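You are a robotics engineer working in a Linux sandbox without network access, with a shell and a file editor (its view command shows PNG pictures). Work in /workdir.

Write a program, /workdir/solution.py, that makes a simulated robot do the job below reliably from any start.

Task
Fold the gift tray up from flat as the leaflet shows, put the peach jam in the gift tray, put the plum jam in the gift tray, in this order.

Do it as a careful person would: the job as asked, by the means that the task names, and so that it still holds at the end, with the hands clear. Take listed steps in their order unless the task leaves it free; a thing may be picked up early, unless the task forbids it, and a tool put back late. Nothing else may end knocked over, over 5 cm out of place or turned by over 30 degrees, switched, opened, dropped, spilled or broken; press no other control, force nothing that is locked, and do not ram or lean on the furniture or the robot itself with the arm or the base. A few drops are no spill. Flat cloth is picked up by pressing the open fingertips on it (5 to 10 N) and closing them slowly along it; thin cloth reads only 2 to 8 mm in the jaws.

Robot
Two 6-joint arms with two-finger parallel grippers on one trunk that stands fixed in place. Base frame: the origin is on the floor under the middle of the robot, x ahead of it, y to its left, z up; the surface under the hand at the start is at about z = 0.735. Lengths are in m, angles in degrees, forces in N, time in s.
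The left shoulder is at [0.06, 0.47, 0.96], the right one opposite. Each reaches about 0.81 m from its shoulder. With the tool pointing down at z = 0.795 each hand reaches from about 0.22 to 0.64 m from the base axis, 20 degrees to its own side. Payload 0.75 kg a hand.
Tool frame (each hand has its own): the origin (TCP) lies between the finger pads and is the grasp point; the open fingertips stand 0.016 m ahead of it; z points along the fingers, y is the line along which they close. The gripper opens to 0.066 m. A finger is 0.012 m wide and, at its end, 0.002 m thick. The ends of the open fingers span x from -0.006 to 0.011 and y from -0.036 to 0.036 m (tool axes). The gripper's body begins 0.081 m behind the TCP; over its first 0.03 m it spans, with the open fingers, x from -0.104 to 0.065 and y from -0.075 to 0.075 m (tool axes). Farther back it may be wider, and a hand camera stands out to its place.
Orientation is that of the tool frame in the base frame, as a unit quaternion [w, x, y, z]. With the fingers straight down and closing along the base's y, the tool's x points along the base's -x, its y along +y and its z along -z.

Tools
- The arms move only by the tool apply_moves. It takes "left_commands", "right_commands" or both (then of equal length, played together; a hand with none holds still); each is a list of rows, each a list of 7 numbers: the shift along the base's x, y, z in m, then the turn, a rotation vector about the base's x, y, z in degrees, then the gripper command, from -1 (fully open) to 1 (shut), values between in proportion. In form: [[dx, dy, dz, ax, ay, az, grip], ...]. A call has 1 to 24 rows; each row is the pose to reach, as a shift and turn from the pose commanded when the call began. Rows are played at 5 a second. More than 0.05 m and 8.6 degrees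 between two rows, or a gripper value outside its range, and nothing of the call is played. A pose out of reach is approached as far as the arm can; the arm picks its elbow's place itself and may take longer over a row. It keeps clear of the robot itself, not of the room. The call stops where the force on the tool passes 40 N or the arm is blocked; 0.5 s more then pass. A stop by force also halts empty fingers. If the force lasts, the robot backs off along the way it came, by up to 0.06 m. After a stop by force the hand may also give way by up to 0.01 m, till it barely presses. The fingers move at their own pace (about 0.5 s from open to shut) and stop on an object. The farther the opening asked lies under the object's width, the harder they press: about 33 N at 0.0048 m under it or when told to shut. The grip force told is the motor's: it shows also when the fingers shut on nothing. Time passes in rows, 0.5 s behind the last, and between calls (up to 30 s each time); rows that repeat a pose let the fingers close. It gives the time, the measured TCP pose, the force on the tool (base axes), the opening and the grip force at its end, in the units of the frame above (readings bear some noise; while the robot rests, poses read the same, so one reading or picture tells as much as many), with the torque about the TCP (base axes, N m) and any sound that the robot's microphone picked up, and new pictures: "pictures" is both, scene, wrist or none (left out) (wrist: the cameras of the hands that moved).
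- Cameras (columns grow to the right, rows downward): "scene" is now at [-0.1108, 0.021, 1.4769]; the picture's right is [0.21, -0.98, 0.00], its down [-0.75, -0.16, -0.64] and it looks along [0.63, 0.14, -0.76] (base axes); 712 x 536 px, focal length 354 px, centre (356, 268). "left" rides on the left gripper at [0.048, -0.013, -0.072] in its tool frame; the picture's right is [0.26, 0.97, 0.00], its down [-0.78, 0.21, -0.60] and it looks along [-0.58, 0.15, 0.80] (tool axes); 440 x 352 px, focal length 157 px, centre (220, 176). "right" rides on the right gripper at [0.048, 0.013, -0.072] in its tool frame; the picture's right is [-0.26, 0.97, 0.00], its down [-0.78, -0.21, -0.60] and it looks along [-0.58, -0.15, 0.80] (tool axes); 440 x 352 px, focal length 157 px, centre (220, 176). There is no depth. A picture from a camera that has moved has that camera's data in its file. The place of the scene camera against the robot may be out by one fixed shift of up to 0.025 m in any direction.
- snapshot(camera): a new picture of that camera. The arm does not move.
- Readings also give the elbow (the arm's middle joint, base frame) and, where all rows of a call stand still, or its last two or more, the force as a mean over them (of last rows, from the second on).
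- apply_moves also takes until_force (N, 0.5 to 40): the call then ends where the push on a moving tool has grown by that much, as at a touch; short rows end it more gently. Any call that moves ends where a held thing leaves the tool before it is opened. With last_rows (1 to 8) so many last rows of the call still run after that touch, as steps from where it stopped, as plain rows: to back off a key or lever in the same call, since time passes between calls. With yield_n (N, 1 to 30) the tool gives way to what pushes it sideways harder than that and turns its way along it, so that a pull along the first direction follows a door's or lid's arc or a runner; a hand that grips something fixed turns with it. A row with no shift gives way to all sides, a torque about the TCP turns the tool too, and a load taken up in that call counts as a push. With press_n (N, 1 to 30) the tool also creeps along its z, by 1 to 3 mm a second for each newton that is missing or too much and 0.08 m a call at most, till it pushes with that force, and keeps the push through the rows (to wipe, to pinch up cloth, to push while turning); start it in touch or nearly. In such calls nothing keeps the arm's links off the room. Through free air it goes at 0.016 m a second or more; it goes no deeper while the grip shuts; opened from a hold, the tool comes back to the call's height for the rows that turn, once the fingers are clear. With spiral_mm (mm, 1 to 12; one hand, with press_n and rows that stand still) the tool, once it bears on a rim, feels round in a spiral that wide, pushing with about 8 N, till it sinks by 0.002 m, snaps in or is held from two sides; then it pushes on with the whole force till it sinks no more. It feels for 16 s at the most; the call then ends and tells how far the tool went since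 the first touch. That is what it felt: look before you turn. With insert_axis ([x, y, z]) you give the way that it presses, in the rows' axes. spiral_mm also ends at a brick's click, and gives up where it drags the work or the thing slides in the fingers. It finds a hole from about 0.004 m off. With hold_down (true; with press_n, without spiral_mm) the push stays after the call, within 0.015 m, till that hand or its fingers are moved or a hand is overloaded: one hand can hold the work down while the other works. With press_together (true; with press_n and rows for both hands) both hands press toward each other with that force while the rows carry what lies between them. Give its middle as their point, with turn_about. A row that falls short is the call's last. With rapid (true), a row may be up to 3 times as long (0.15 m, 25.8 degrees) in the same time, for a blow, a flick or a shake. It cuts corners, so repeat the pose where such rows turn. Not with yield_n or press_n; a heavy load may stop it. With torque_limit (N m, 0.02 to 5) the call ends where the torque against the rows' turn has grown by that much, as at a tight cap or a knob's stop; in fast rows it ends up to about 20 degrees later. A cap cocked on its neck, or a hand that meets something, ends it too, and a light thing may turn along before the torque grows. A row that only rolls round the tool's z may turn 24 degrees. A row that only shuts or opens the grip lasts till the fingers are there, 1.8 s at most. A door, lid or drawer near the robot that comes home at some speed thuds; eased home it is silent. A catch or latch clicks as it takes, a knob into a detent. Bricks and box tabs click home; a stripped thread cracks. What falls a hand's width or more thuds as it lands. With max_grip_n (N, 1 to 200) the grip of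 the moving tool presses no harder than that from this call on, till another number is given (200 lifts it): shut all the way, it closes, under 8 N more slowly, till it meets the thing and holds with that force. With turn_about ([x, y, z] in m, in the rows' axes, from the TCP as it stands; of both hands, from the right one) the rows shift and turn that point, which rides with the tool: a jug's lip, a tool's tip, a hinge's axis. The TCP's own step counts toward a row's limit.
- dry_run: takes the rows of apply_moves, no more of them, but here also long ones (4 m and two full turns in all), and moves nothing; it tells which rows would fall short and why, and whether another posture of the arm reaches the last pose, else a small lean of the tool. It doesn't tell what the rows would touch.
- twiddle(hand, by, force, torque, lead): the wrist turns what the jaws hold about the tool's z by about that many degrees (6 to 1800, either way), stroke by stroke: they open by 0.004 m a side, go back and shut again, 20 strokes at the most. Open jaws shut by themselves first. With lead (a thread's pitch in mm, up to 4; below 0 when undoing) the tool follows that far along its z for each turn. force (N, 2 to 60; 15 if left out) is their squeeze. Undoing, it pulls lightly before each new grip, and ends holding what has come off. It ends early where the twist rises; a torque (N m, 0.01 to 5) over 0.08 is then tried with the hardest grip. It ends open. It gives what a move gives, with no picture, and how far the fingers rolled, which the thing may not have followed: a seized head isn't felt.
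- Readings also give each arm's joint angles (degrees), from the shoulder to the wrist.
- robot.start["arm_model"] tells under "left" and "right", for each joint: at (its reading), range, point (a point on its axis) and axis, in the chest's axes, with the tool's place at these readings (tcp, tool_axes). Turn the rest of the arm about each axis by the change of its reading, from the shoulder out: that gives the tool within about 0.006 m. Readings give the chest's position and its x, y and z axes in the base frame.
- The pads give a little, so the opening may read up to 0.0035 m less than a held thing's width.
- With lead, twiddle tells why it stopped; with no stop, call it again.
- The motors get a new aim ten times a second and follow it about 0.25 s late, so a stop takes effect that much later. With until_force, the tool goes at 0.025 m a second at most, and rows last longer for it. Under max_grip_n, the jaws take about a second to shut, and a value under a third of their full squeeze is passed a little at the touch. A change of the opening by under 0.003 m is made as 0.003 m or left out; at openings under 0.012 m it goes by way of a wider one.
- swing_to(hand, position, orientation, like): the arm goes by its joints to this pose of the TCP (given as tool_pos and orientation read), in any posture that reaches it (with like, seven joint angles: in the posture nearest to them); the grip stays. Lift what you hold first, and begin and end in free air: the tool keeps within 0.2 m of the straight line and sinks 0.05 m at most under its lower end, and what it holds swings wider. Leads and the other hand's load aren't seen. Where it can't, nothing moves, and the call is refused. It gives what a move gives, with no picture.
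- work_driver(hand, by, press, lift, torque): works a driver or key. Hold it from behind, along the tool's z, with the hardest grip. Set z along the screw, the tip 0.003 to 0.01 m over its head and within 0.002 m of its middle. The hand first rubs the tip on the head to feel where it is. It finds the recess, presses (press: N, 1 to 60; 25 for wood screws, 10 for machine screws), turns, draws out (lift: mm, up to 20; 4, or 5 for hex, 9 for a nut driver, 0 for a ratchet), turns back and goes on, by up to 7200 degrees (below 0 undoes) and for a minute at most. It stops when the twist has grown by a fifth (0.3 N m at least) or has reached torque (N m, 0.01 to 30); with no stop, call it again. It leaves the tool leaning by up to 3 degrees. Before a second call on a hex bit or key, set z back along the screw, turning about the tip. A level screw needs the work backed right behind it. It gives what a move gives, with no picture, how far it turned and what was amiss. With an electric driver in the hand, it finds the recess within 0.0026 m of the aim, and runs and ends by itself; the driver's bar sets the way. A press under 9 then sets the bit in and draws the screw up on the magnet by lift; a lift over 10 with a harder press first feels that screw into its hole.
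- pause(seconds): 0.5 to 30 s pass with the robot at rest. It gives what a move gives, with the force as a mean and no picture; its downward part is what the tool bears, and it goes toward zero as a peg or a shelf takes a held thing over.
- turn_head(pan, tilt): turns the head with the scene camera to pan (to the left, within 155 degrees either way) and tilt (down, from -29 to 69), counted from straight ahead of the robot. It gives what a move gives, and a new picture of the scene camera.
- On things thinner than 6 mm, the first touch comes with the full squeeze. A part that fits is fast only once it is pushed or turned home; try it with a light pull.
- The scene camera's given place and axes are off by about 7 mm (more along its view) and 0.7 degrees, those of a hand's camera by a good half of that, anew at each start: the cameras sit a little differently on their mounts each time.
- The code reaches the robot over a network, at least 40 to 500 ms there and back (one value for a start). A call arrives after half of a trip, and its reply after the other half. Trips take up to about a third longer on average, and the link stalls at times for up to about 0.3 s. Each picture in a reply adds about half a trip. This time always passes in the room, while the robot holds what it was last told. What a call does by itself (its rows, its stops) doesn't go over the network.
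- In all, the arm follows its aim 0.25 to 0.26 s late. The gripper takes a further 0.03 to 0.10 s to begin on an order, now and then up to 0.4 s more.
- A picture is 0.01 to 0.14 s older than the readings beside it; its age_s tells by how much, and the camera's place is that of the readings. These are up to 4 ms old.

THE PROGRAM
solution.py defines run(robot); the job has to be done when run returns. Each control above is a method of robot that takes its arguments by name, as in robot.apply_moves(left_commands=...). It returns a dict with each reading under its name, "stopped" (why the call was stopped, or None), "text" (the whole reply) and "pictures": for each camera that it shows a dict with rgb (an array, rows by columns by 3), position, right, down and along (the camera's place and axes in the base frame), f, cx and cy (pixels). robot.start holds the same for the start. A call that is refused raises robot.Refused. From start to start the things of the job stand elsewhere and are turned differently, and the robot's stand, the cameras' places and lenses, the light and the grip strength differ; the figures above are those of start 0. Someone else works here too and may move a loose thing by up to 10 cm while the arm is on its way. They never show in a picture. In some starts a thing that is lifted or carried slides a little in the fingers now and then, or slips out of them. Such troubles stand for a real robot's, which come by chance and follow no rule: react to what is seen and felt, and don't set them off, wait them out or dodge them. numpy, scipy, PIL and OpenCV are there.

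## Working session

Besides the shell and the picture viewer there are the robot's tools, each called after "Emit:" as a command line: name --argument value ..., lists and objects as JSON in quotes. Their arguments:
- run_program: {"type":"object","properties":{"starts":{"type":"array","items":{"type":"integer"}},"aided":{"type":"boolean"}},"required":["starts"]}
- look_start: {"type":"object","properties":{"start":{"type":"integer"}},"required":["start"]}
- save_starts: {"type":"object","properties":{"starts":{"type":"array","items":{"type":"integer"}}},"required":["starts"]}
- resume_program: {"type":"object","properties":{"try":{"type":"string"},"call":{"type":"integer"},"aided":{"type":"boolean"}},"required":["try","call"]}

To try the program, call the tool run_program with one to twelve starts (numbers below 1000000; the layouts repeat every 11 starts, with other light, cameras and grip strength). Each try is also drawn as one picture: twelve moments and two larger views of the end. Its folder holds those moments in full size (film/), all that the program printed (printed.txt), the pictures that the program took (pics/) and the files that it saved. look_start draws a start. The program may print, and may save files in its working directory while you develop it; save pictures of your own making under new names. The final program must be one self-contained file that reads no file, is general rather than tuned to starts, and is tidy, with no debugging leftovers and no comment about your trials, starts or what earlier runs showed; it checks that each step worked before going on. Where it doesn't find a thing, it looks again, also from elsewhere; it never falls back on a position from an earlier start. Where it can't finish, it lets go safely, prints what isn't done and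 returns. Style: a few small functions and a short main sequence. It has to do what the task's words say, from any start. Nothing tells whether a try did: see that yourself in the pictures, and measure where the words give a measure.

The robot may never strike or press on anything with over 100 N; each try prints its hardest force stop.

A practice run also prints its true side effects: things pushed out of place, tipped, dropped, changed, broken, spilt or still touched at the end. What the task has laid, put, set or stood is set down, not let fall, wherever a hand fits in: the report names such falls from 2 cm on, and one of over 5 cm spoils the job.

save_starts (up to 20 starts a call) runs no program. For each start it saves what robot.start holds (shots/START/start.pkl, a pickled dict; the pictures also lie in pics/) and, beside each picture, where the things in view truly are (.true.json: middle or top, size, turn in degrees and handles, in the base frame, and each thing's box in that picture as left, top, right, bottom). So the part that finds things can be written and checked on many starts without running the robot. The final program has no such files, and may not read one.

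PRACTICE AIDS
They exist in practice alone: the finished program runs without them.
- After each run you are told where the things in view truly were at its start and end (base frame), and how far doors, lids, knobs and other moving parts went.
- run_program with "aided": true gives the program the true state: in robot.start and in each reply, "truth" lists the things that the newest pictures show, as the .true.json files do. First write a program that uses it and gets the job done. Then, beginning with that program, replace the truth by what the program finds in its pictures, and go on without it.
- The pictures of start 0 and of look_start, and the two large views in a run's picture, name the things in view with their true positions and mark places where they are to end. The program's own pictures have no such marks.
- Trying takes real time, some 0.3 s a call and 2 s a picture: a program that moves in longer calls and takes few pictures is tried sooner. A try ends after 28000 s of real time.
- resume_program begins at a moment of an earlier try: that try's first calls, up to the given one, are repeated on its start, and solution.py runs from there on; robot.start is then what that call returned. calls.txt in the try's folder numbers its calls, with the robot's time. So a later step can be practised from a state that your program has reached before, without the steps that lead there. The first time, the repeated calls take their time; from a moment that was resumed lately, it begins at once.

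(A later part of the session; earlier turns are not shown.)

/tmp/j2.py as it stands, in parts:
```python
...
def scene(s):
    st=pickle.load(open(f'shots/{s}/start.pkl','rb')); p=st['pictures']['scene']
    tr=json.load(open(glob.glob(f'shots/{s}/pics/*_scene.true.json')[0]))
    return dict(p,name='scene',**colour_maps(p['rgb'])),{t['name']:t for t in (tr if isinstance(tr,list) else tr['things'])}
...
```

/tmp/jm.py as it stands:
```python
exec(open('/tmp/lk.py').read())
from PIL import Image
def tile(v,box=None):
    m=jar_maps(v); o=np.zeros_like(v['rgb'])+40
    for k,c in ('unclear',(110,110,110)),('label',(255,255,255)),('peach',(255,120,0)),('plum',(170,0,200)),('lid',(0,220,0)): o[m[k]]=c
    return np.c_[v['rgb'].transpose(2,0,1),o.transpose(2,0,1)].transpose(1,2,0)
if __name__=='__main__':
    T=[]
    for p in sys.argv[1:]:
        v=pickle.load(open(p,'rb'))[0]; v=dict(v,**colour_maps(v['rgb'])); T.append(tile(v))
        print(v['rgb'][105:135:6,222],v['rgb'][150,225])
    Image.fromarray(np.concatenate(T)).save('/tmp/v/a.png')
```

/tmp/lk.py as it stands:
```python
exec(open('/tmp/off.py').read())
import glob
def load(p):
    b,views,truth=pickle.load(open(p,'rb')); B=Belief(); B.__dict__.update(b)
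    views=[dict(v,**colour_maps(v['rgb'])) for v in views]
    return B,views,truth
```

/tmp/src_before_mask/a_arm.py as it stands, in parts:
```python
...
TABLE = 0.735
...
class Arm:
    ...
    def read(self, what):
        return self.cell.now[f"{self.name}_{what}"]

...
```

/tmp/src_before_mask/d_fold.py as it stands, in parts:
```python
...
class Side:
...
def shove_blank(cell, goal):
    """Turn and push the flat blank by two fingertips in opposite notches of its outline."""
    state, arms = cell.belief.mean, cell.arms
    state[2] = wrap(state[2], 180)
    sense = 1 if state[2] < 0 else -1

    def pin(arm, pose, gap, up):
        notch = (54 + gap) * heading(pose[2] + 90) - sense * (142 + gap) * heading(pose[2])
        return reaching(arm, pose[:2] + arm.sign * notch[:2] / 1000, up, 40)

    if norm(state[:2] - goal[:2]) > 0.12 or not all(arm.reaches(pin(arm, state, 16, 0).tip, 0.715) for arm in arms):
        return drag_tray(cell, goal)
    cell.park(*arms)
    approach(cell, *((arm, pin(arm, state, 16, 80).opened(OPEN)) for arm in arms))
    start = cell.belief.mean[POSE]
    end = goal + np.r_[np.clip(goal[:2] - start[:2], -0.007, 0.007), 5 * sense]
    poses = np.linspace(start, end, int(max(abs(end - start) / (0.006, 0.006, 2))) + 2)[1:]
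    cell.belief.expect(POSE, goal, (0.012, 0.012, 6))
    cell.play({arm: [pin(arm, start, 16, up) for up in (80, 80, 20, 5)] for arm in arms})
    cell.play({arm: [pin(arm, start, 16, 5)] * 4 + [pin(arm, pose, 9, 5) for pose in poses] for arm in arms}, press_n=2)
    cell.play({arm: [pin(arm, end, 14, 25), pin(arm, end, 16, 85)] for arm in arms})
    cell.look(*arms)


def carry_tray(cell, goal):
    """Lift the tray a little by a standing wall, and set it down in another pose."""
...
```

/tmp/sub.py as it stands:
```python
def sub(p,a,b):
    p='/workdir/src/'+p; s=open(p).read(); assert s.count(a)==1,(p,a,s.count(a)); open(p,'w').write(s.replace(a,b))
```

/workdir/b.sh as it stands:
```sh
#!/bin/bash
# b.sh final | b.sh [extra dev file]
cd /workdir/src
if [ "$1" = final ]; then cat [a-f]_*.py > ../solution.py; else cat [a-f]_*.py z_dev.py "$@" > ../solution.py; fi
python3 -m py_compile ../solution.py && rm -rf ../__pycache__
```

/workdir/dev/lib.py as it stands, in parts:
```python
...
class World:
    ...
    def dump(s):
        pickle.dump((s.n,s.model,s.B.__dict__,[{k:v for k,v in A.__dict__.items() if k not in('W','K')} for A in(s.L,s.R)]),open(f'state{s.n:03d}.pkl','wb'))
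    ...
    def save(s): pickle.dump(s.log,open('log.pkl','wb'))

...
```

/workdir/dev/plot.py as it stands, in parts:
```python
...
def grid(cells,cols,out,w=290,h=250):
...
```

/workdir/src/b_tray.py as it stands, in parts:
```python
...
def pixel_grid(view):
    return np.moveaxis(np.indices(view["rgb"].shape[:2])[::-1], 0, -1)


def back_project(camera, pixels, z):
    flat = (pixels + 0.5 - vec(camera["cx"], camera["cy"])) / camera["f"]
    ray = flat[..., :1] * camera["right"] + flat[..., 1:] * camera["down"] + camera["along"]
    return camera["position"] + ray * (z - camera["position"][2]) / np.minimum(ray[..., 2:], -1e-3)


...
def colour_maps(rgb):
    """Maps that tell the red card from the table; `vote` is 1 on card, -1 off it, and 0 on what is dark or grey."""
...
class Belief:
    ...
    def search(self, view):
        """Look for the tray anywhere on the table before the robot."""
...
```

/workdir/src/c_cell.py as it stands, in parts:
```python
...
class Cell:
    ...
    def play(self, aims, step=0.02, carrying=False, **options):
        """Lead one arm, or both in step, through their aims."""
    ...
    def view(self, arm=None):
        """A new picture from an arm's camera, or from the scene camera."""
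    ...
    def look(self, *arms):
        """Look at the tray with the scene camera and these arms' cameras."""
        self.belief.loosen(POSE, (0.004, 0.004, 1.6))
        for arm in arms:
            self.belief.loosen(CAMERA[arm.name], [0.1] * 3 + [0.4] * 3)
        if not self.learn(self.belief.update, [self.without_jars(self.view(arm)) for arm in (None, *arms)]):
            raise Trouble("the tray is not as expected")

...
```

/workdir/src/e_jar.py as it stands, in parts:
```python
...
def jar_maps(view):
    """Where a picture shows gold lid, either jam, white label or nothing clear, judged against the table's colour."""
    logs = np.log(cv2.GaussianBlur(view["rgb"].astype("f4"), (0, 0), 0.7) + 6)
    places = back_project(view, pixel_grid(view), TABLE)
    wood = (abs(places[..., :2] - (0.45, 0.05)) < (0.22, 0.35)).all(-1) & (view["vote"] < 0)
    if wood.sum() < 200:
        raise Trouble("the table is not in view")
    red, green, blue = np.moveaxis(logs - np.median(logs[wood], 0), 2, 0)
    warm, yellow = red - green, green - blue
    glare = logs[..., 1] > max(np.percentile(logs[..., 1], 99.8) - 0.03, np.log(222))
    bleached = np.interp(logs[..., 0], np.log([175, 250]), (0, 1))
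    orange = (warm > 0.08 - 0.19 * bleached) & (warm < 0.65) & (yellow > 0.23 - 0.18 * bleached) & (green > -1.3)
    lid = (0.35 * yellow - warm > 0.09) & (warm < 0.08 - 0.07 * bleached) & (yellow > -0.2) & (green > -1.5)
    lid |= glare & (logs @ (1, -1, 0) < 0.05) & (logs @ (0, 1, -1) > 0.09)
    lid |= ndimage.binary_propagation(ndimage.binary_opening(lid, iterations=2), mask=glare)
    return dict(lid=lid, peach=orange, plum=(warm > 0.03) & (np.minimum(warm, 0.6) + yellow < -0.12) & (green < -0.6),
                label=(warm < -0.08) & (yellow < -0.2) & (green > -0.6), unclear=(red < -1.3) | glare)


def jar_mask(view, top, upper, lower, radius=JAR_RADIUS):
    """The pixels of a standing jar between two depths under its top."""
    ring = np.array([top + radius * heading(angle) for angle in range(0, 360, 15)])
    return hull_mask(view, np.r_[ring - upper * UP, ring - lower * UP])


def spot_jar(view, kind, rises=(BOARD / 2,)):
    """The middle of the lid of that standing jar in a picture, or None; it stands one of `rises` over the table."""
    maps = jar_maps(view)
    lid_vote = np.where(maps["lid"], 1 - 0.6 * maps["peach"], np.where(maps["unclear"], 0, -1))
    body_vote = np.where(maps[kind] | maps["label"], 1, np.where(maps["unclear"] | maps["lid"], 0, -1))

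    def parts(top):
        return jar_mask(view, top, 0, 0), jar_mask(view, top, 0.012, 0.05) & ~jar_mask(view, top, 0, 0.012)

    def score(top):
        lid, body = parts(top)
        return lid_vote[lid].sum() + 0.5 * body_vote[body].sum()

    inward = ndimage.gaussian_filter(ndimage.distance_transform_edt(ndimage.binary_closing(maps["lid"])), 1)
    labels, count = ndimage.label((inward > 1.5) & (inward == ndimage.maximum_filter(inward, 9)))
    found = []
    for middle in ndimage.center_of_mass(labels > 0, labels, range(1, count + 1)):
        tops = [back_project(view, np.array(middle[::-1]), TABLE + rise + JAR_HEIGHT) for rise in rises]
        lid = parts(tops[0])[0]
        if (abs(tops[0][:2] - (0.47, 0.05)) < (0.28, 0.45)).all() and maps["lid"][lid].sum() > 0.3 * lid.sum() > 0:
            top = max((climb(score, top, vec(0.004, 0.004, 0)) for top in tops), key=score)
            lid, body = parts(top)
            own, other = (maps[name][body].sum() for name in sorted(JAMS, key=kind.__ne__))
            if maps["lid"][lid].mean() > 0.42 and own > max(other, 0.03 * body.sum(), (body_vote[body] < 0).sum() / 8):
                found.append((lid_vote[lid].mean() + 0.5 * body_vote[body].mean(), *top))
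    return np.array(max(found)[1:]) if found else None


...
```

View /tmp/v/a.png

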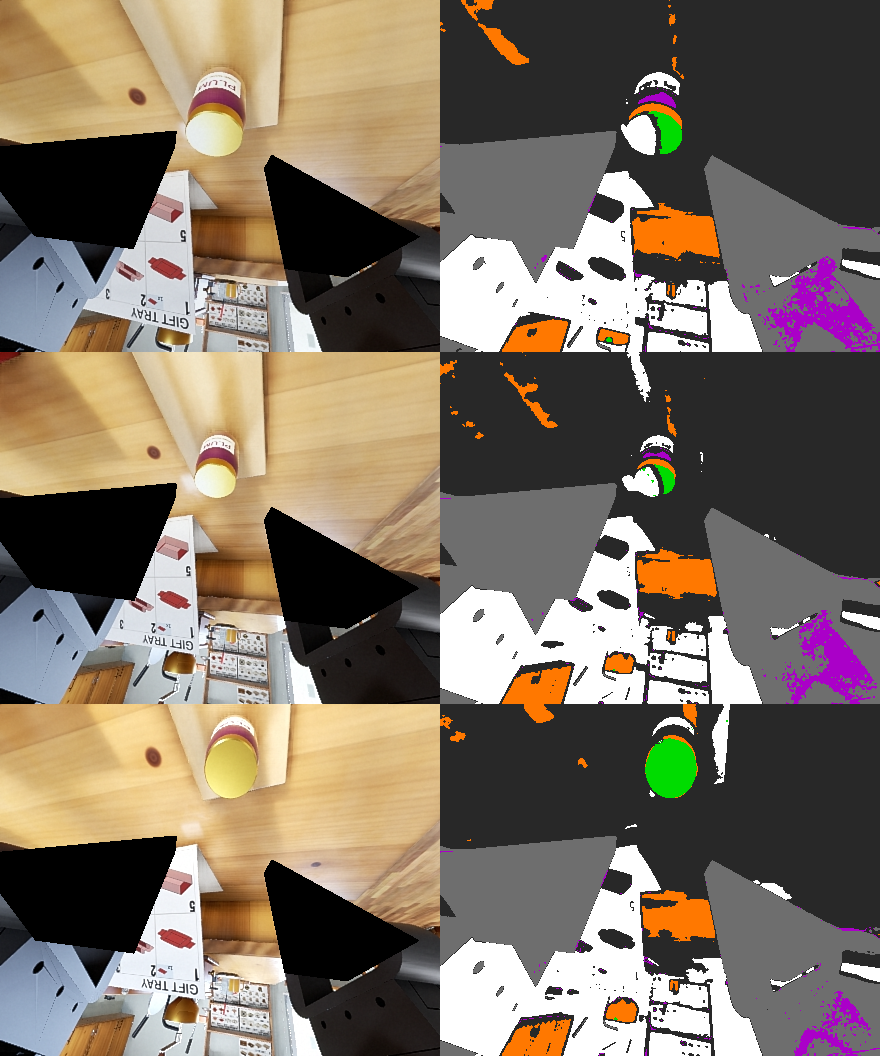

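```bash
cd /workdir; cat /tmp/off.py; cat /tmp/j2.py | head -30; python3 - <<'E'
import pickle,numpy as np
np.set_printoptions(linewidth=200)
v=pickle.load(open('runs/114_start372/jar270_plum.pkl','rb'))[0]; print(v['rgb'][130,180:250:5].tolist()); print(v['rgb'][88:116:3,215].tolist())
v=pickle.load(open('runs/114_start372/jar274_plum.pkl','rb'))[0]; print(v['rgb'][14:40:2,232].tolist())
E
```

```text
import pickle, os, sys
os.chdir('/workdir')
exec(''.join(open('src/'+f).read() for f in sorted(os.listdir('src')) if f[0] in 'abcdef' and f.endswith('.py')))
np.set_printoptions(precision=1, suppress=True, linewidth=200)
class R:
    start=pickle.load(open('shots/0/start.pkl','rb'))
cell=Cell(R)
def cmd(arm,aim):
    q=arm.posture(aim); r=arm.row_for(aim, arm.row._replace(joints=q))
    lim=arm.chain.limits.copy(); arm.chain.limits[1,1]=100
    j=arm.chain.inverse(r.position,r.axes,q); arm.chain.limits[:]=lim
    return q[1], j[1]
__name__='x'; exec(open('/tmp/jm.py').read())
import json
def scene(s):
    st=pickle.load(open(f'shots/{s}/start.pkl','rb')); p=st['pictures']['scene']
    tr=json.load(open(glob.glob(f'shots/{s}/pics/*_scene.true.json')[0]))
    return dict(p,name='scene',**colour_maps(p['rgb'])),{t['name']:t for t in (tr if isinstance(tr,list) else tr['things'])}
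def crop(v,pt,r=36,z=4):
    u=project(v,np.array(pt)).astype(int); t=tile(v); w=v['rgb'].shape[1]
    c=lambda o: cv2.resize(t[u[1]-r:u[1]+r,o+u[0]-r:o+u[0]+r],None,fx=z,fy=z,interpolation=cv2.INTER_NEAREST)
    return np.r_[c(0),c(w)]
if sys.argv[0].endswith('j2.py'):
    T=[]
    for s in sys.argv[1:]:
        v,tr=scene(s); T.append(crop(v,np.mean([tr[k+' jam']['centre'] for k in JAMS],0),44,4))
    Image.fromarray(np.concatenate(T,1)).save('/tmp/v/a.png')
[[220, 205, 185], [164, 155, 140], [232, 236, 235], [232, 237, 234], [231, 237, 232], [232, 237, 226], [233, 236, 215], [232, 233, 201], [232, 232, 186], [228, 223, 159], [223, 215, 137], [218, 207, 124], [217, 203, 117], [165, 132, 95]]
[[123, 69, 74], [143, 64, 85], [145, 61, 92], [141, 55, 92], [132, 48, 85], [181, 114, 68], [180, 119, 24], [181, 123, 28], [182, 164, 84], [231, 230, 180]]
[[255, 255, 251], [255, 255, 254], [225, 206, 204], [255, 232, 222], [197, 129, 126], [189, 106, 115], [181, 91, 112], [163, 73, 96], [205, 133, 91], [199, 139, 57], [190, 151, 62], [199, 174, 74], [204, 178, 75]]
```

```bash
cd /workdir; cat > /tmp/p1.py <<'E'
import sys; sys.argv[0]='x'; exec(open('/tmp/j2.py').read())
import re,matplotlib; matplotlib.use('Agg'); import matplotlib.pyplot as plt
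rng=np.random.default_rng(0)
def rel(view):
    logs = np.log(cv2.GaussianBlur(view["rgb"].astype("f4"), (0, 0), 0.7) + 6)
    places = back_project(view, pixel_grid(view), TABLE)
    wood = (abs(places[..., :2] - (0.45, 0.05)) < (0.22, 0.35)).all(-1) & (view["vote"] < 0)
    r,g,b=np.moveaxis(logs - np.median(logs[wood], 0), 2, 0)
    return np.stack([r-g,g-b,g],-1)
P,C=[],[]
def pick(a,n=40): return a[rng.choice(len(a),min(n,len(a)),replace=False)]
for f in sorted(glob.glob('runs/0[89]*/jar*plum.pkl')+glob.glob('runs/1*/jar*plum.pkl')):
    v,k,rise,T=pickle.load(open(f,'rb')); v=dict(v,**colour_maps(v['rgb']))
    t=spot_jar(v,k,(0,0.006,0.012) if rise else (0.006,))
    if t is None: continue
    R_=rel(v)
    band=jar_mask(v,t,0.016,0.022,0.02)&~jar_mask(v,t,0,0.016)
    P.append(pick(R_[band]))
    if v['name']=='scene':
        card=ndimage.binary_erosion(v['vote']>0,iterations=1)&(norm(back_project(v,pixel_grid(v),TABLE)[...,:2]-(0.37,-0.05),axis=-1)<0.12)
        C.append(pick(R_[card]))
for s in os.listdir('shots'):
    v,tr=scene(s); t=spot_jar(v,'plum'); R_=rel(v)
    if t is not None: P.append(pick(R_[jar_mask(v,t,0.016,0.022,0.02)&~jar_mask(v,t,0,0.016)]))
    card=ndimage.binary_erosion(v['vote']>0,iterations=1)&(norm(back_project(v,pixel_grid(v),TABLE)[...,:2]-(0.45,-0.05),axis=-1)<0.2)
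    C.append(pick(R_[card]))
P,C=np.concatenate(P),np.concatenate(C)
fig,ax=plt.subplots(1,2,figsize=(13,6))
for X,c in (C,'r'),(P,'b'):
    ax[0].plot(X[:,0],X[:,1],c+'.',ms=1.5); ax[1].plot(X[:,0],X[:,2],c+'.',ms=1.5)
w=np.linspace(0.03,1.8); ax[0].plot(w,-0.12-np.minimum(w,0.6),'k'); ax[0].grid(); ax[1].grid()
plt.savefig('/tmp/v/a.png')
E
python3 /tmp/p1.py
```

```text
Traceback (most recent call last):
  File "/tmp/p1.py", line 2, in <module>
    import re,matplotlib; matplotlib.use('Agg'); import matplotlib.pyplot as plt
    ^^^^^^^^^^^^^^^^^^^^
ModuleNotFoundError: No module named 'matplotlib'
```

View /tmp/v/a.png

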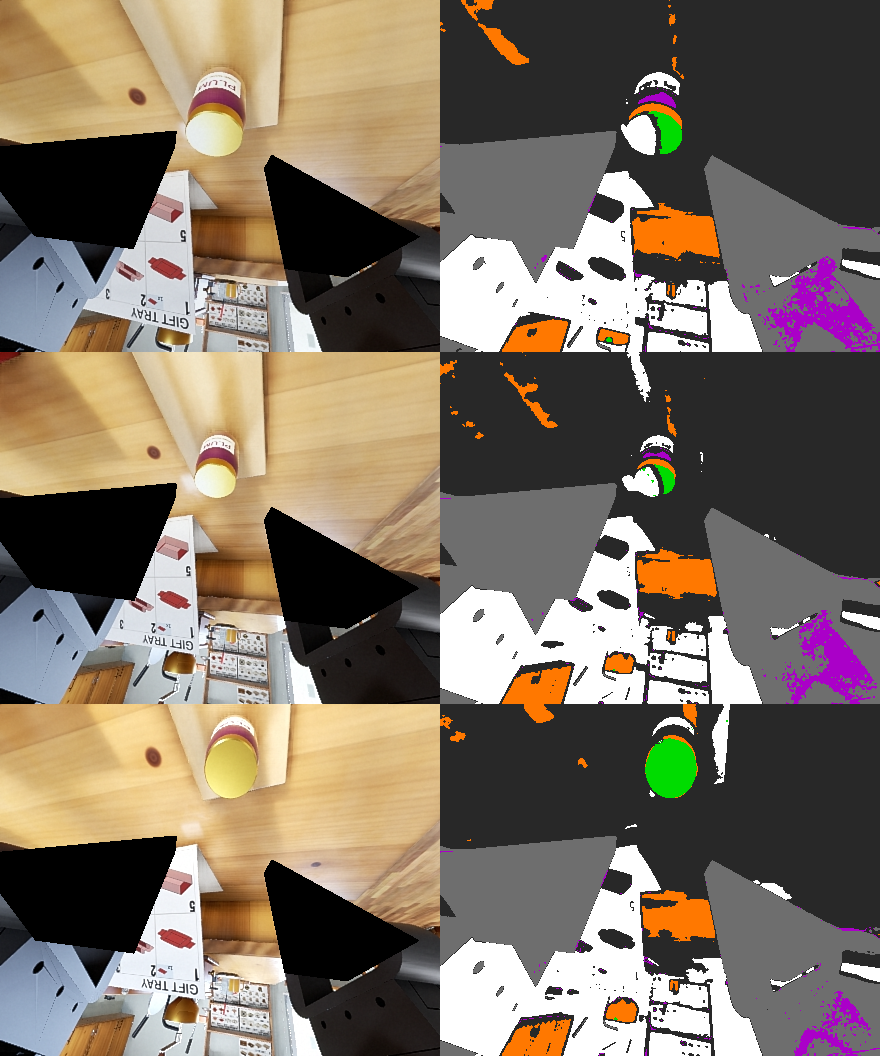

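```bash
cd /workdir; sed -i 's/^import re,matplotlib.*/import re/; /^fig,ax/,$d' /tmp/p1.py; cat >> /tmp/p1.py <<'E'
pickle.dump((P,C),open('/tmp/pc.pkl','wb'))
im=np.full((600,1200,3),255,'u1')
def xy(a,b,o): return (np.clip(o+(a+0.2)*270,0,1199)).astype(int),(np.clip((0.8-b)*(200 if o==0 else 140),0,599)).astype(int)
for o in 0,600:
    for g in np.arange(0,2,0.25): x,y=xy(np.array(g),np.array(0),o); cv2.line(im,(int(x),0),(int(x),599),(220,220,220)); cv2.putText(im,str(g),(int(x),12),0,0.4,(0,0,0))
    for g in np.arange(-3,1,0.25): x,y=xy(np.array(0),np.array(g),o); cv2.line(im,(o,int(y)),(o+599,int(y)),(220,220,220)); cv2.putText(im,str(g),(o,int(y)),0,0.4,(0,0,0))
for X,c in (C,(255,0,0)),(P,(0,0,255)):
    for o,k in (0,1),(600,2): x,y=xy(X[:,0],X[:,k],o); im[y,x]=c
w=np.linspace(0.03,1.8,500); x,y=xy(w,-0.12-np.minimum(w,0.6),0); im[y,x]=0
Image.fromarray(im).save('/tmp/v/a.png')
E
python3 /tmp/p1.py
```

```text
(no output)
```

View /tmp/v/a.png

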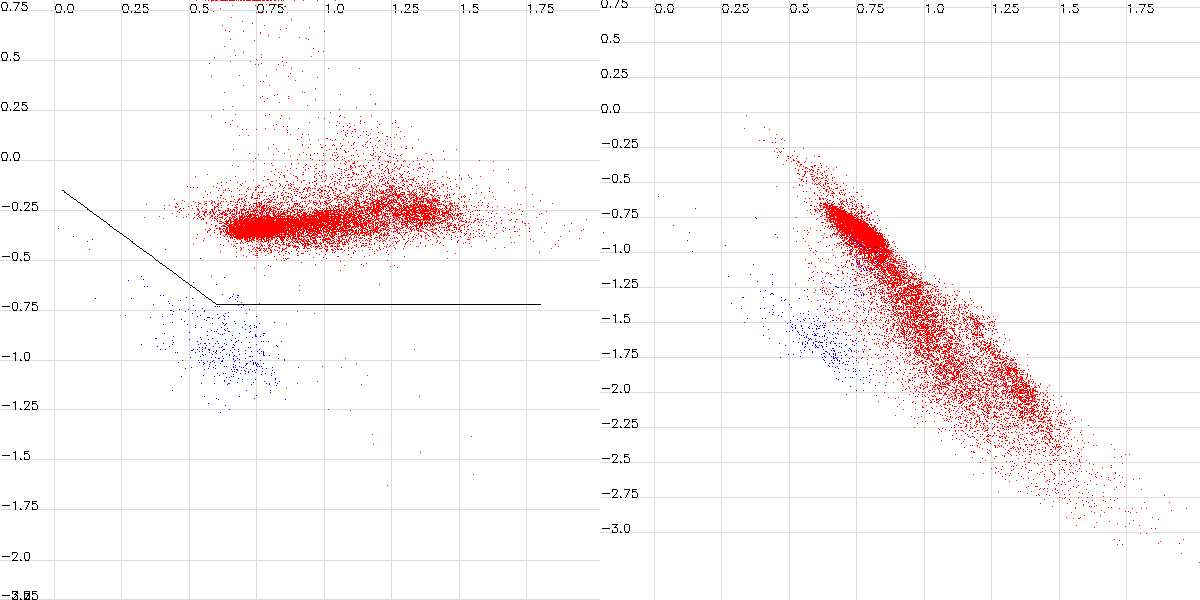

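```bash
cd /workdir; cat /tmp/sub.py; time python3 /tmp/j7.py; cp src/e_jar.py /tmp/e_jar_old.py; python3 - <<'E'
exec(open('/tmp/sub.py').read())
sub('e_jar.py','''    lid |= ndimage.binary_propagation(ndimage.binary_opening(lid, iterations=2), mask=glare)
    return dict(lid=lid, peach=orange, plum=(warm > 0.03) & (np.minimum(warm, 0.6) + yellow < -0.12) & (green < -0.6),
                label=(warm < -0.08) & (yellow < -0.2) & (green > -0.6), unclear=(red < -1.3) | glare)
''','''    gold = ndimage.binary_opening(lid, iterations=2)
    lid |= ndimage.binary_propagation(gold, mask=glare)
    shine = ndimage.binary_propagation(gold, mask=lid | ((warm < -0.1) & (green > 0.2))) & ~lid
    purple = (warm > 0.03) & (np.minimum(warm, 0.44) + yellow < -0.12) & (green < -0.45)
    return dict(lid=lid + 0.5 * shine, peach=orange, plum=purple,
                label=(warm < -0.08) & (yellow < -0.2) & (green > -0.6), unclear=(red < -1.3) | glare)
''')
sub('e_jar.py','''np.where(maps["lid"], 1 - 0.6 * maps["peach"], np''','''np.where(maps["lid"], maps["lid"] - 0.6 * maps["peach"], np''')
sub('e_jar.py','''np.where(maps["unclear"] | maps["lid"], 0, -1)''','''np.where(maps["unclear"] + maps["lid"], 0, -1)''')
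sub('e_jar.py','''ndimage.binary_closing(maps["lid"]))''','''ndimage.binary_closing(maps["lid"] == 1))''')
E
time python3 /tmp/j7.py
```

```text
def sub(p,a,b):
    p='/workdir/src/'+p; s=open(p).read(); assert s.count(a)==1,(p,a,s.count(a)); open(p,'w').write(s.replace(a,b))
shot scene 320 missed 2 wrong 2 mean [ 2.2  2.8 -5.5] sd [14.5 14.   0. ] t max 0.3
    (333, 'scene', 'peach') [nan nan nan]
    (350, 'scene', 'plum') [nan nan nan]
    (387, 'scene', 'peach') [42.5 38.7 -5.5]
    (387, 'scene', 'plum') [46.5 43.  -5.5]
shot left 320 missed 70 wrong 0 mean [ 5.4  2.9 -5.5] sd [10.6  9.4  0. ] t max 0.3
run scene 422 missed 0 wrong 0 mean [ 3.3  1.7 -1.1] sd [4.4 4.5 4.5] t max 0.3
run left 130 missed 3 wrong 2 mean [ 6.1 -1.9 -4. ] sd [3.6 4.  3.3] t max 0.7
    ('runs/104_start1203/jar279_peach.pkl',) [  -9.1 -123.5  -11.5]
    ('runs/105_start7758/jar294_plum.pkl',) [ -28.5 -118.2  -11.5]
    ('runs/114_start372/jar270_plum.pkl',) [nan nan nan]
    ('runs/114_start372/jar272_plum.pkl',) [nan nan nan]
    ('runs/114_start372/jar274_plum.pkl',) [nan nan nan]
shot scene 320 missed 2 wrong 2 mean [ 2.4  2.6 -5.5] sd [14.5 14.   0. ] t max 0.4
    (333, 'scene', 'peach') [nan nan nan]
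    (350, 'scene', 'plum') [nan nan nan]
    (387, 'scene', 'peach') [42.5 38.7 -5.5]
    (387, 'scene', 'plum') [46.5 43.  -5.5]
shot left 320 missed 68 wrong 0 mean [ 5.5  2.9 -5.5] sd [10.4  9.4  0. ] t max 0.3
run scene 422 missed 0 wrong 0 mean [ 3.5  1.6 -1.1] sd [4.5 4.4 4.5] t max 0.4
run left 130 missed 0 wrong 2 mean [ 5.2 -1.7 -2.8] sd [3.9 4.  3.3] t max 0.8
    ('runs/104_start1203/jar279_peach.pkl',) [  -9.1 -123.5  -11.5]
    ('runs/105_start7758/jar294_plum.pkl',) [ -28.5 -118.2  -11.5]
real	1m4.736s
user	1m59.487s
sys	0m7.478s

real	1m11.178s
user	2m11.817s
sys	0m7.961s
```

```bash
cd /workdir; python3 /tmp/j2.py 333 350 387
```

```text
Traceback (most recent call last):
  File "/tmp/j2.py", line 14, in <module>
    v,tr=scene(s); T.append(crop(v,np.mean([tr[k+' jam']['centre'] for k in JAMS],0),44,4))
                            ~~~~^^^^^^^^^^^^^^^^^^^^^^^^^^^^^^^^^^^^^^^^^^^^^^^^^^^^^^^^^^
  File "/tmp/j2.py", line 8, in crop
    u=project(v,np.array(pt)).astype(int); t=tile(v); w=v['rgb'].shape[1]
                                             ~~~~^^^
  File "<string>", line 5, in tile
IndexError: arrays used as indices must be of integer (or boolean) type
```

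View /tmp/v/a.png

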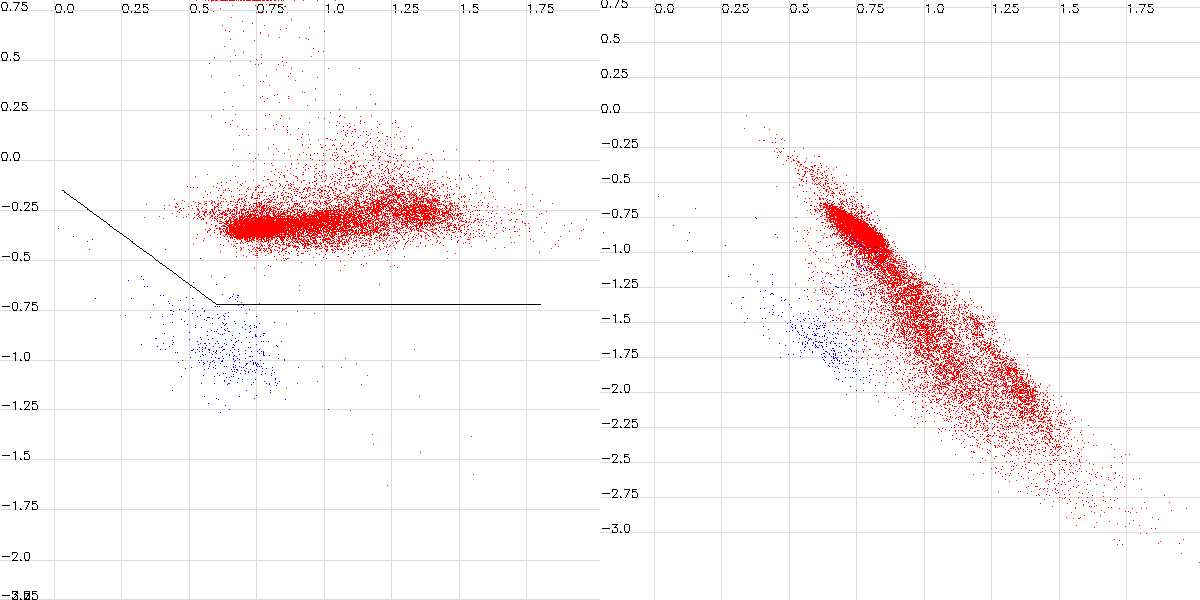

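```bash
cd /workdir; sed -i 's/o\[m\[k\]\]=c/o[m[k]>0]=c/' /tmp/jm.py; python3 /tmp/j2.py 333 350 387 && echo ok
```

```text
ok
```

View /tmp/v/a.png

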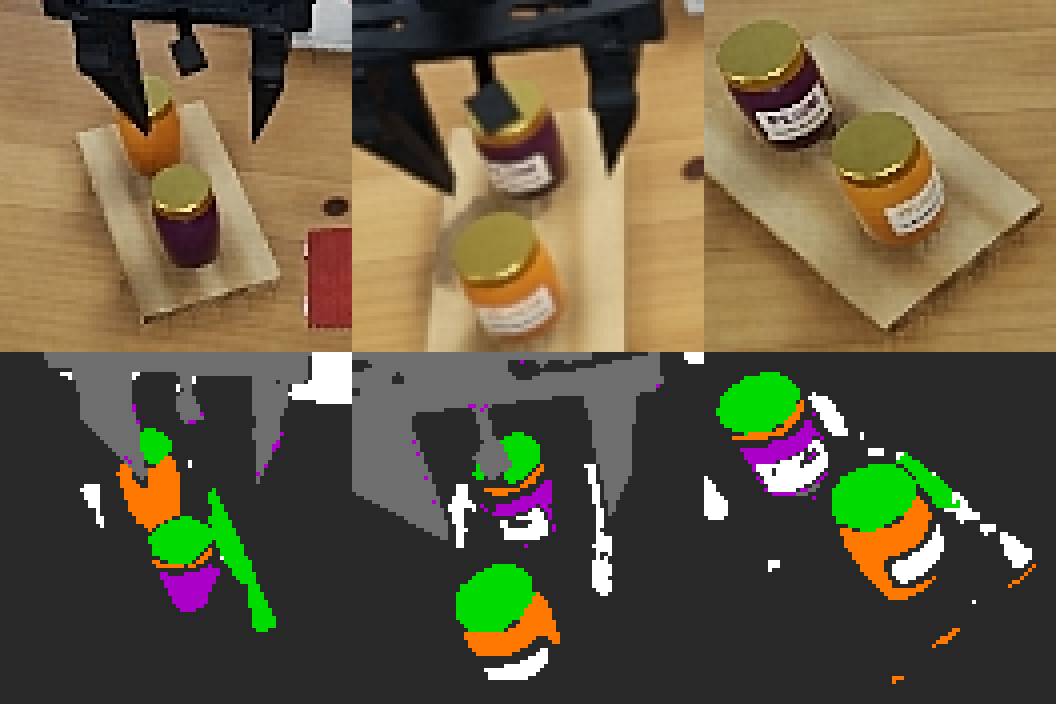

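```bash
cd /workdir; cat > /tmp/ps.py <<'E'
import glob,re,sys
for d in sorted(sum((glob.glob('/workdir/runs/%s*'%p) for p in sys.argv[1:]),[])):
    try: L=open(d+'/dbg.txt').read().split('\n')
    except: continue
    L=[re.sub(r' +',' ',l).replace('[ ','[') for l in L]
    for i,l in enumerate(L):
        if ' brace ' in l and ' brace ' not in L[i+1]:
            seq=[]
            for m in L[i+1:i+9]:
                if '!!' in m: seq.append('STOP'+re.search(r'row \d+ \(\w',m)[0] if 'stopped' in m else m[:30]); break
                if 'pry_wall' not in m: break
                h=re.search(r'hold \[(.*?)\]',m); w=re.search(r'w[-+]:(\d+)',m)
                seq.append('['+(h[1] if h else '')+']')
            last=L[i+len(seq)]
            print(d.split('/')[-1][:3],d.split('start')[-1],l.split()[1],re.search(r'd \[.*?\] F\d+',l)[0],(re.search(r'\| (\(.*?\))',l) or '  ')[1],' '.join(seq[:4]+([seq[-1]] if len(seq)>4 and 'STOP' in seq[-1] else [])), '>',last.split('|')[-1][:30] if 'STOP' not in seq[-1] else '')
E
python3 /tmp/ps.py 10 11 | grep -v 108
```

```text
105 134522 l d [2 0 1] F23 (432 -73 -1) [-6 13 21] [0 8 23] [0 8 23] [2 5 22] >  (432 -72 -1) w-:2
105 134522 l d [3 -1 1] F19 (433 -73 -1) [-1 5 19] [-2 6 19] [-2 9 19] [-2 7 20] >  (435 -72 -1) w-:42
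105 290015 l d [3 1 2] F23 (419 -77 -3) [5 -1 21] [12 -7 23] [9 -1 26] [7 0 26] >  (420 -74 -1) w-:7
105 290015 l d [3 3 2] F24 (421 -74 -1) [5 0 23] [7 0 20] [5 2 23] [5 1 24] >  (420 -74 -1) w-:36
105 41207 l d [2 0 1] F25 (429 -87 -9) [-3 10 20] [-4 11 20] [4 4 24] [2 6 23] >  (431 -86 -8) w-:9
105 41207 l d [4 -1 1] F19 (432 -89 -8) [3 0 17] [5 0 15] [1 2 17] [2 4 15] >  (434 -87 -7) w-:37
105 563391 l d [0 -1 2] F27 (426 -77 -2) [7 -5 21] [5 -1 23] [5 2 25] [3 3 24] >  (428 -75 -1) w-:7
105 563391 l d [1 -1 2] F20 (428 -76 -1) [0 6 20] [1 5 19] [0 6 20] [-1 8 20] >  (428 -77 -1) w-:38
105 7758 l d [1 -1 1] F22 (436 -89 -6) [4 2 21] [3 5 22] [1 6 23] [2 7 23] >  (437 -88 -5) w-:8
105 7758 l d [2 1 1] F33 (437 -88 -5) [14 -10 21] [14 -8 21] [12 -7 22] [10 -6 22] STOProw 1 (l > 
105 812346 l d [2 0 1] F22 (417 -70 3) [0 7 20] [0 9 23] [0 10 24] [0 6 23] >  (418 -68 4) w-:2
105 812346 l d [2 0 1] F25 (418 -69 4) [2 3 24] [1 3 24] [1 7 25] [0 6 26] >  (418 -68 4) w-:41
114 337 l d [1 1 0] F25 (422 -63 2) [7 -3 23] [6 -1 22] [4 4 26] [2 6 24] >  (423 -61 3) w-:8
114 337 l d [1 2 0] F23 (423 -61 3) [2 5 22] [1 4 22] [0 5 23] [1 4 22] >  (422 -62 2) w-:37
114 342 l d [2 -1 1] F26 (436 -84 -6) [-5 11 20] [-3 9 20] STOProw 6 (l > 
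114 342 l d [-1 -1 1] F27 (438 -80 -5) [-7 13 21] [-7 11 20] STOProw 6 (l > 
114 342 l d [1 -2 1] F20 (442 -80 -4) [-5 9 20] [-3 10 18] STOProw 7 (l > 
114 342 l d [0 0 1] F22 (420 -59 3) [-3 11 21] [-3 9 22] [1 7 24] [0 7 24] >  (421 -57 5) w-:7
114 342 l d [1 1 0] F23 (421 -57 5) [4 -1 22] [4 0 21] [4 0 24] [3 0 23] >  (421 -57 5) w-:37
114 348 l d [2 -1 2] F23 (419 -64 2) [-4 12 22] [-5 13 22] [-4 13 24] [-3 11 22] >  (420 -63 2) w-:3
114 348 l d [2 -1 2] F23 (420 -63 2) [-2 9 23] [-3 9 23] [-1 11 25] [-2 9 23] >  (420 -64 2) w-:42
114 372 l d [1 -1 0] F20 (420 -61 1) [4 1 20] [4 1 22] [3 5 24] [2 5 24] >  (421 -59 3) w-:7
114 372 l d [2 0 0] F21 (421 -59 3) [3 4 20] [2 3 20] [1 3 22] [2 4 20] >  (420 -61 2) w-:36
114 379327 l d [2 0 2] F31 (433 -83 -6) [-9 16 22] [-8 15 22] STOProw 8 (l > 
114 379327 l d [1 -4 1] F20 (434 -82 -5) [0 2 19] [-1 3 19] STOProw 4 (l > 
114 379327 l d [-1 -1 1] F20 (438 -82 -4) [-1 6 21] [-1 6 20] STOProw 10 (l > 
114 379327 l d [1 0 1] F30 (428 -67 4) [0 6 21] [0 7 20] STOProw 5 (l > 
114 379327 l d [0 -1 1] F26 (429 -63 5) [-5 14 22] [-4 15 21] [-3 12 22] [-5 13 22] >  (429 -64 5) w-:40
114 941233 l d [2 2 1] F20 (418 -63 0) [3 2 21] [3 3 23] [0 9 24] [1 8 24] >  (419 -61 1) w-:5
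114 941233 l d [3 2 1] F23 (420 -62 1) [3 5 24] [2 5 23] [1 5 24] [2 5 24] >  (419 -62 1) w-:39
```

```bash
cd /workdir; cat > /tmp/sh.py <<'E'
import glob,re,sys
for d in sorted(sum((glob.glob('/workdir/runs/%s*'%p) for p in sys.argv[1:]),[])):
    try: L=open(d+'/dbg.txt').read().split('\n')
    except: continue
    out=[]
    for i,l in enumerate(L):
        if l.startswith('STEP') and 'shove' in l:
            j=next((k for k in range(i+1,len(L)) if L[k].startswith('STEP')),None)
            if j is None: continue
            a=[x for x in L[:i] if x.startswith(' TRUE')]; b=[x for x in L[i:j] if x.startswith(' TRUE')]; e=[x for x in L[i:j] if x.startswith(' LOOK')]
            g=lambda X:(re.search(r'\(.*?\)',X[-1]) or [''])[0] if X else ''
            out.append(g(a)+'>'+g(b)+'~'+g(e))
    if out: print(d.split('/')[-1][:3],int(d.split('start')[-1])%11,*out)
E
python3 /tmp/sh.py 09 10 11 | sort -k2 -n
```

```text
090 0 (420 -12 -66)>(416 -73 -4)~(417 -78 -4)
092 0 >~(416 -77 -5)
095 0 (420 -12 -66)>(421 -72 -5)~(420 -74 -6)
095 0 (420 -12 -66)>(421 -73 -1)~(422 -78 -1)
105 0 (420 -12 -66)>(419 -76 -3)~(418 -79 -3)
090 1 (464 -81 -64)>(433 -84 -7)~(434 -84 -7)
105 1 (464 -81 -64)>(429 -87 -9)~(431 -86 -8)
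114 1 (464 -81 -64)>(435 -82 -6)~(436 -80 -6) (443 -76 -3)>(420 -59 3)~(421 -56 4)
090 2 (418 -121 35)>(422 -49 -2)~(422 -49 -2)
090 3 (482 -60 -79)>(435 -90 -7)~(433 -88 -7)
095 3 (482 -60 -79)>(431 -82 -6)~(429 -82 -6)
095 3 (482 -60 -79)>(433 -82 -6)~(433 -82 -6)
095 3 (482 -60 -79)>(438 -85 -6)~(434 -85 -6)
105 3 (482 -60 -79)>(431 -73 -1)~(430 -73 -1)
105 3 (482 -60 -79)>(435 -88 -6)~(434 -88 -7)
108 3 (482 -60 -79)>(433 -87 -8)~(434 -85 -9) (441 -88 -8)>(426 -69 1)~(429 -68 1) (412 -37 1)>(412 -37 1)~(414 -38 0) (412 -37 1)>(412 -37 1)~(413 -38 0) (412 -37 1)>(412 -37 1)~(413 -39 0) (412 -37 1)>(412 -37 1)~(414 -39 0) (412 -37 1)>(412 -37 1)~(414 -39 0) (412 -37 1)>(412 -37 1)~(414 -39 0) (412 -37 1)>(412 -37 1)~(414 -39 0) (412 -37 1)>(412 -37 1)~(414 -39 0) (412 -37 1)>(412 -37 1)~(414 -40 0) (412 -37 1)>(412 -37 1)~(415 -40 -0)
114 3 (482 -60 -79)>(431 -81 -6)~(429 -81 -6) (439 -78 -3)>(427 -65 4)~(424 -64 4)
090 4 (496 -41 -59)>(424 -73 -2)~(431 -76 -1)
092 4 >~(433 -76 -2)
092 4 >~(435 -79 -1)
095 4 (496 -41 -59)>(428 -74 -2)~(433 -78 -2)
098 4 (496 -41 -59)>(577 -35 -45)~(581 -39 -45) (577 -35 -45)>(413 -100 -10)~(419 -104 -9)
102 4 (496 -41 -59)>(576 -34 -45)~(520 -23 -59) (576 -34 -45)>(521 -76 -13)~(526 -79 -12) (521 -76 -13)>(521 -76 -13)~(527 -79 -12)
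105 4 (496 -41 -59)>(426 -75 -2)~(433 -78 -2)
098 5 (441 -145 56)>(503 -200 53)~(501 -202 55) (503 -200 53)>(466 -80 -12)~(467 -81 -12) (466 -80 -12)>~
102 5 (441 -145 56)>(505 -202 52)~(502 -204 53) (505 -202 52)>(470 -89 -14)~(471 -90 -14) (470 -89 -14)>~
092 6 >~(428 -84 -6)
095 6 (468 -49 -54)>(429 -89 -4)~(428 -83 -3)
098 6 (468 -49 -54)>(552 -1 -49)~(544 3 -48) (552 -1 -49)>(497 -63 -6)~(496 -57 -5)
090 7 (420 -40 -18)>(419 -65 0)~(421 -67 0)
098 7 (420 -40 -18)>(334 -44 -16)~(348 -46 -16) (334 -44 -16)>~ (334 -44 -16)>~ (334 -44 -16)>~ (334 -44 -16)>~ (334 -44 -16)>~ (334 -44 -16)>~ (334 -44 -16)>~ (334 -44 -16)>(334 -44 -16)~(338 -46 -16) (334 -44 -16)>~ (334 -44 -16)>~ (334 -44 -16)>~ (334 -44 -16)>~ (334 -44 -16)>~ (334 -44 -16)>~
099 7 (420 -40 -18)>(336 -42 -16)~(350 -42 -17) (336 -42 -16)>(336 -42 -16)~(341 -44 -16) (336 -42 -16)>~ (336 -42 -16)>~ (336 -42 -16)>~ (336 -42 -16)>~ (336 -42 -16)>~ (336 -42 -16)>~ (336 -42 -16)>~ (336 -42 -16)>~ (336 -42 -16)>~ (336 -42 -16)>~ (336 -42 -16)>~ (336 -42 -16)>~ (336 -42 -16)>~
102 7 (420 -40 -18)>(336 -43 -16)~(350 -46 -16) (336 -43 -16)>~
105 7 (420 -40 -18)>(416 -69 3)~(420 -70 3)
108 7 (420 -40 -18)>(420 -40 -18)~(424 -40 -19) (420 -40 -18)>(418 -65 2)~(421 -66 1)
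114 7 (420 -40 -18)>(419 -62 2)~(420 -63 1)
114 7 (420 -40 -18)>(420 -40 -18)~(424 -41 -19) (420 -40 -18)>(418 -62 0)~(421 -64 -0)
114 7 (420 -40 -18)>(421 -61 2)~(423 -63 2)
095 8 (451 -83 -83)>(432 -82 -5)~(433 -82 -5)
092 9 >~(420 -56 3)
098 9 (451 -143 -86)>(453 -232 -88)~(454 -224 -87)
114 9 (451 -143 -86)>(419 -61 1)~(421 -58 2)
092 10 >~(434 -81 -7)
```

```bash
cd /workdir; python3 - <<'E'
exec(open('/tmp/sub.py').read())
sub('d_fold.py','''    cell.play({arm: [pin(arm, end, 14, 25), pin(arm, end, 16, 85)] for arm in arms})
    cell.look(*arms)
''','''    cell.play({arm: [pin(arm, end, 14, 25), pin(arm, end, 16, 85)] for arm in arms})
    cell.look(*arms)
    if abs(start[2]) > 30 and norm(cell.belief.mean[:2] - goal[:2]) > 0.018:
        shove_blank(cell, goal)
''')
E
./b.sh
```

```text
(no output)
```

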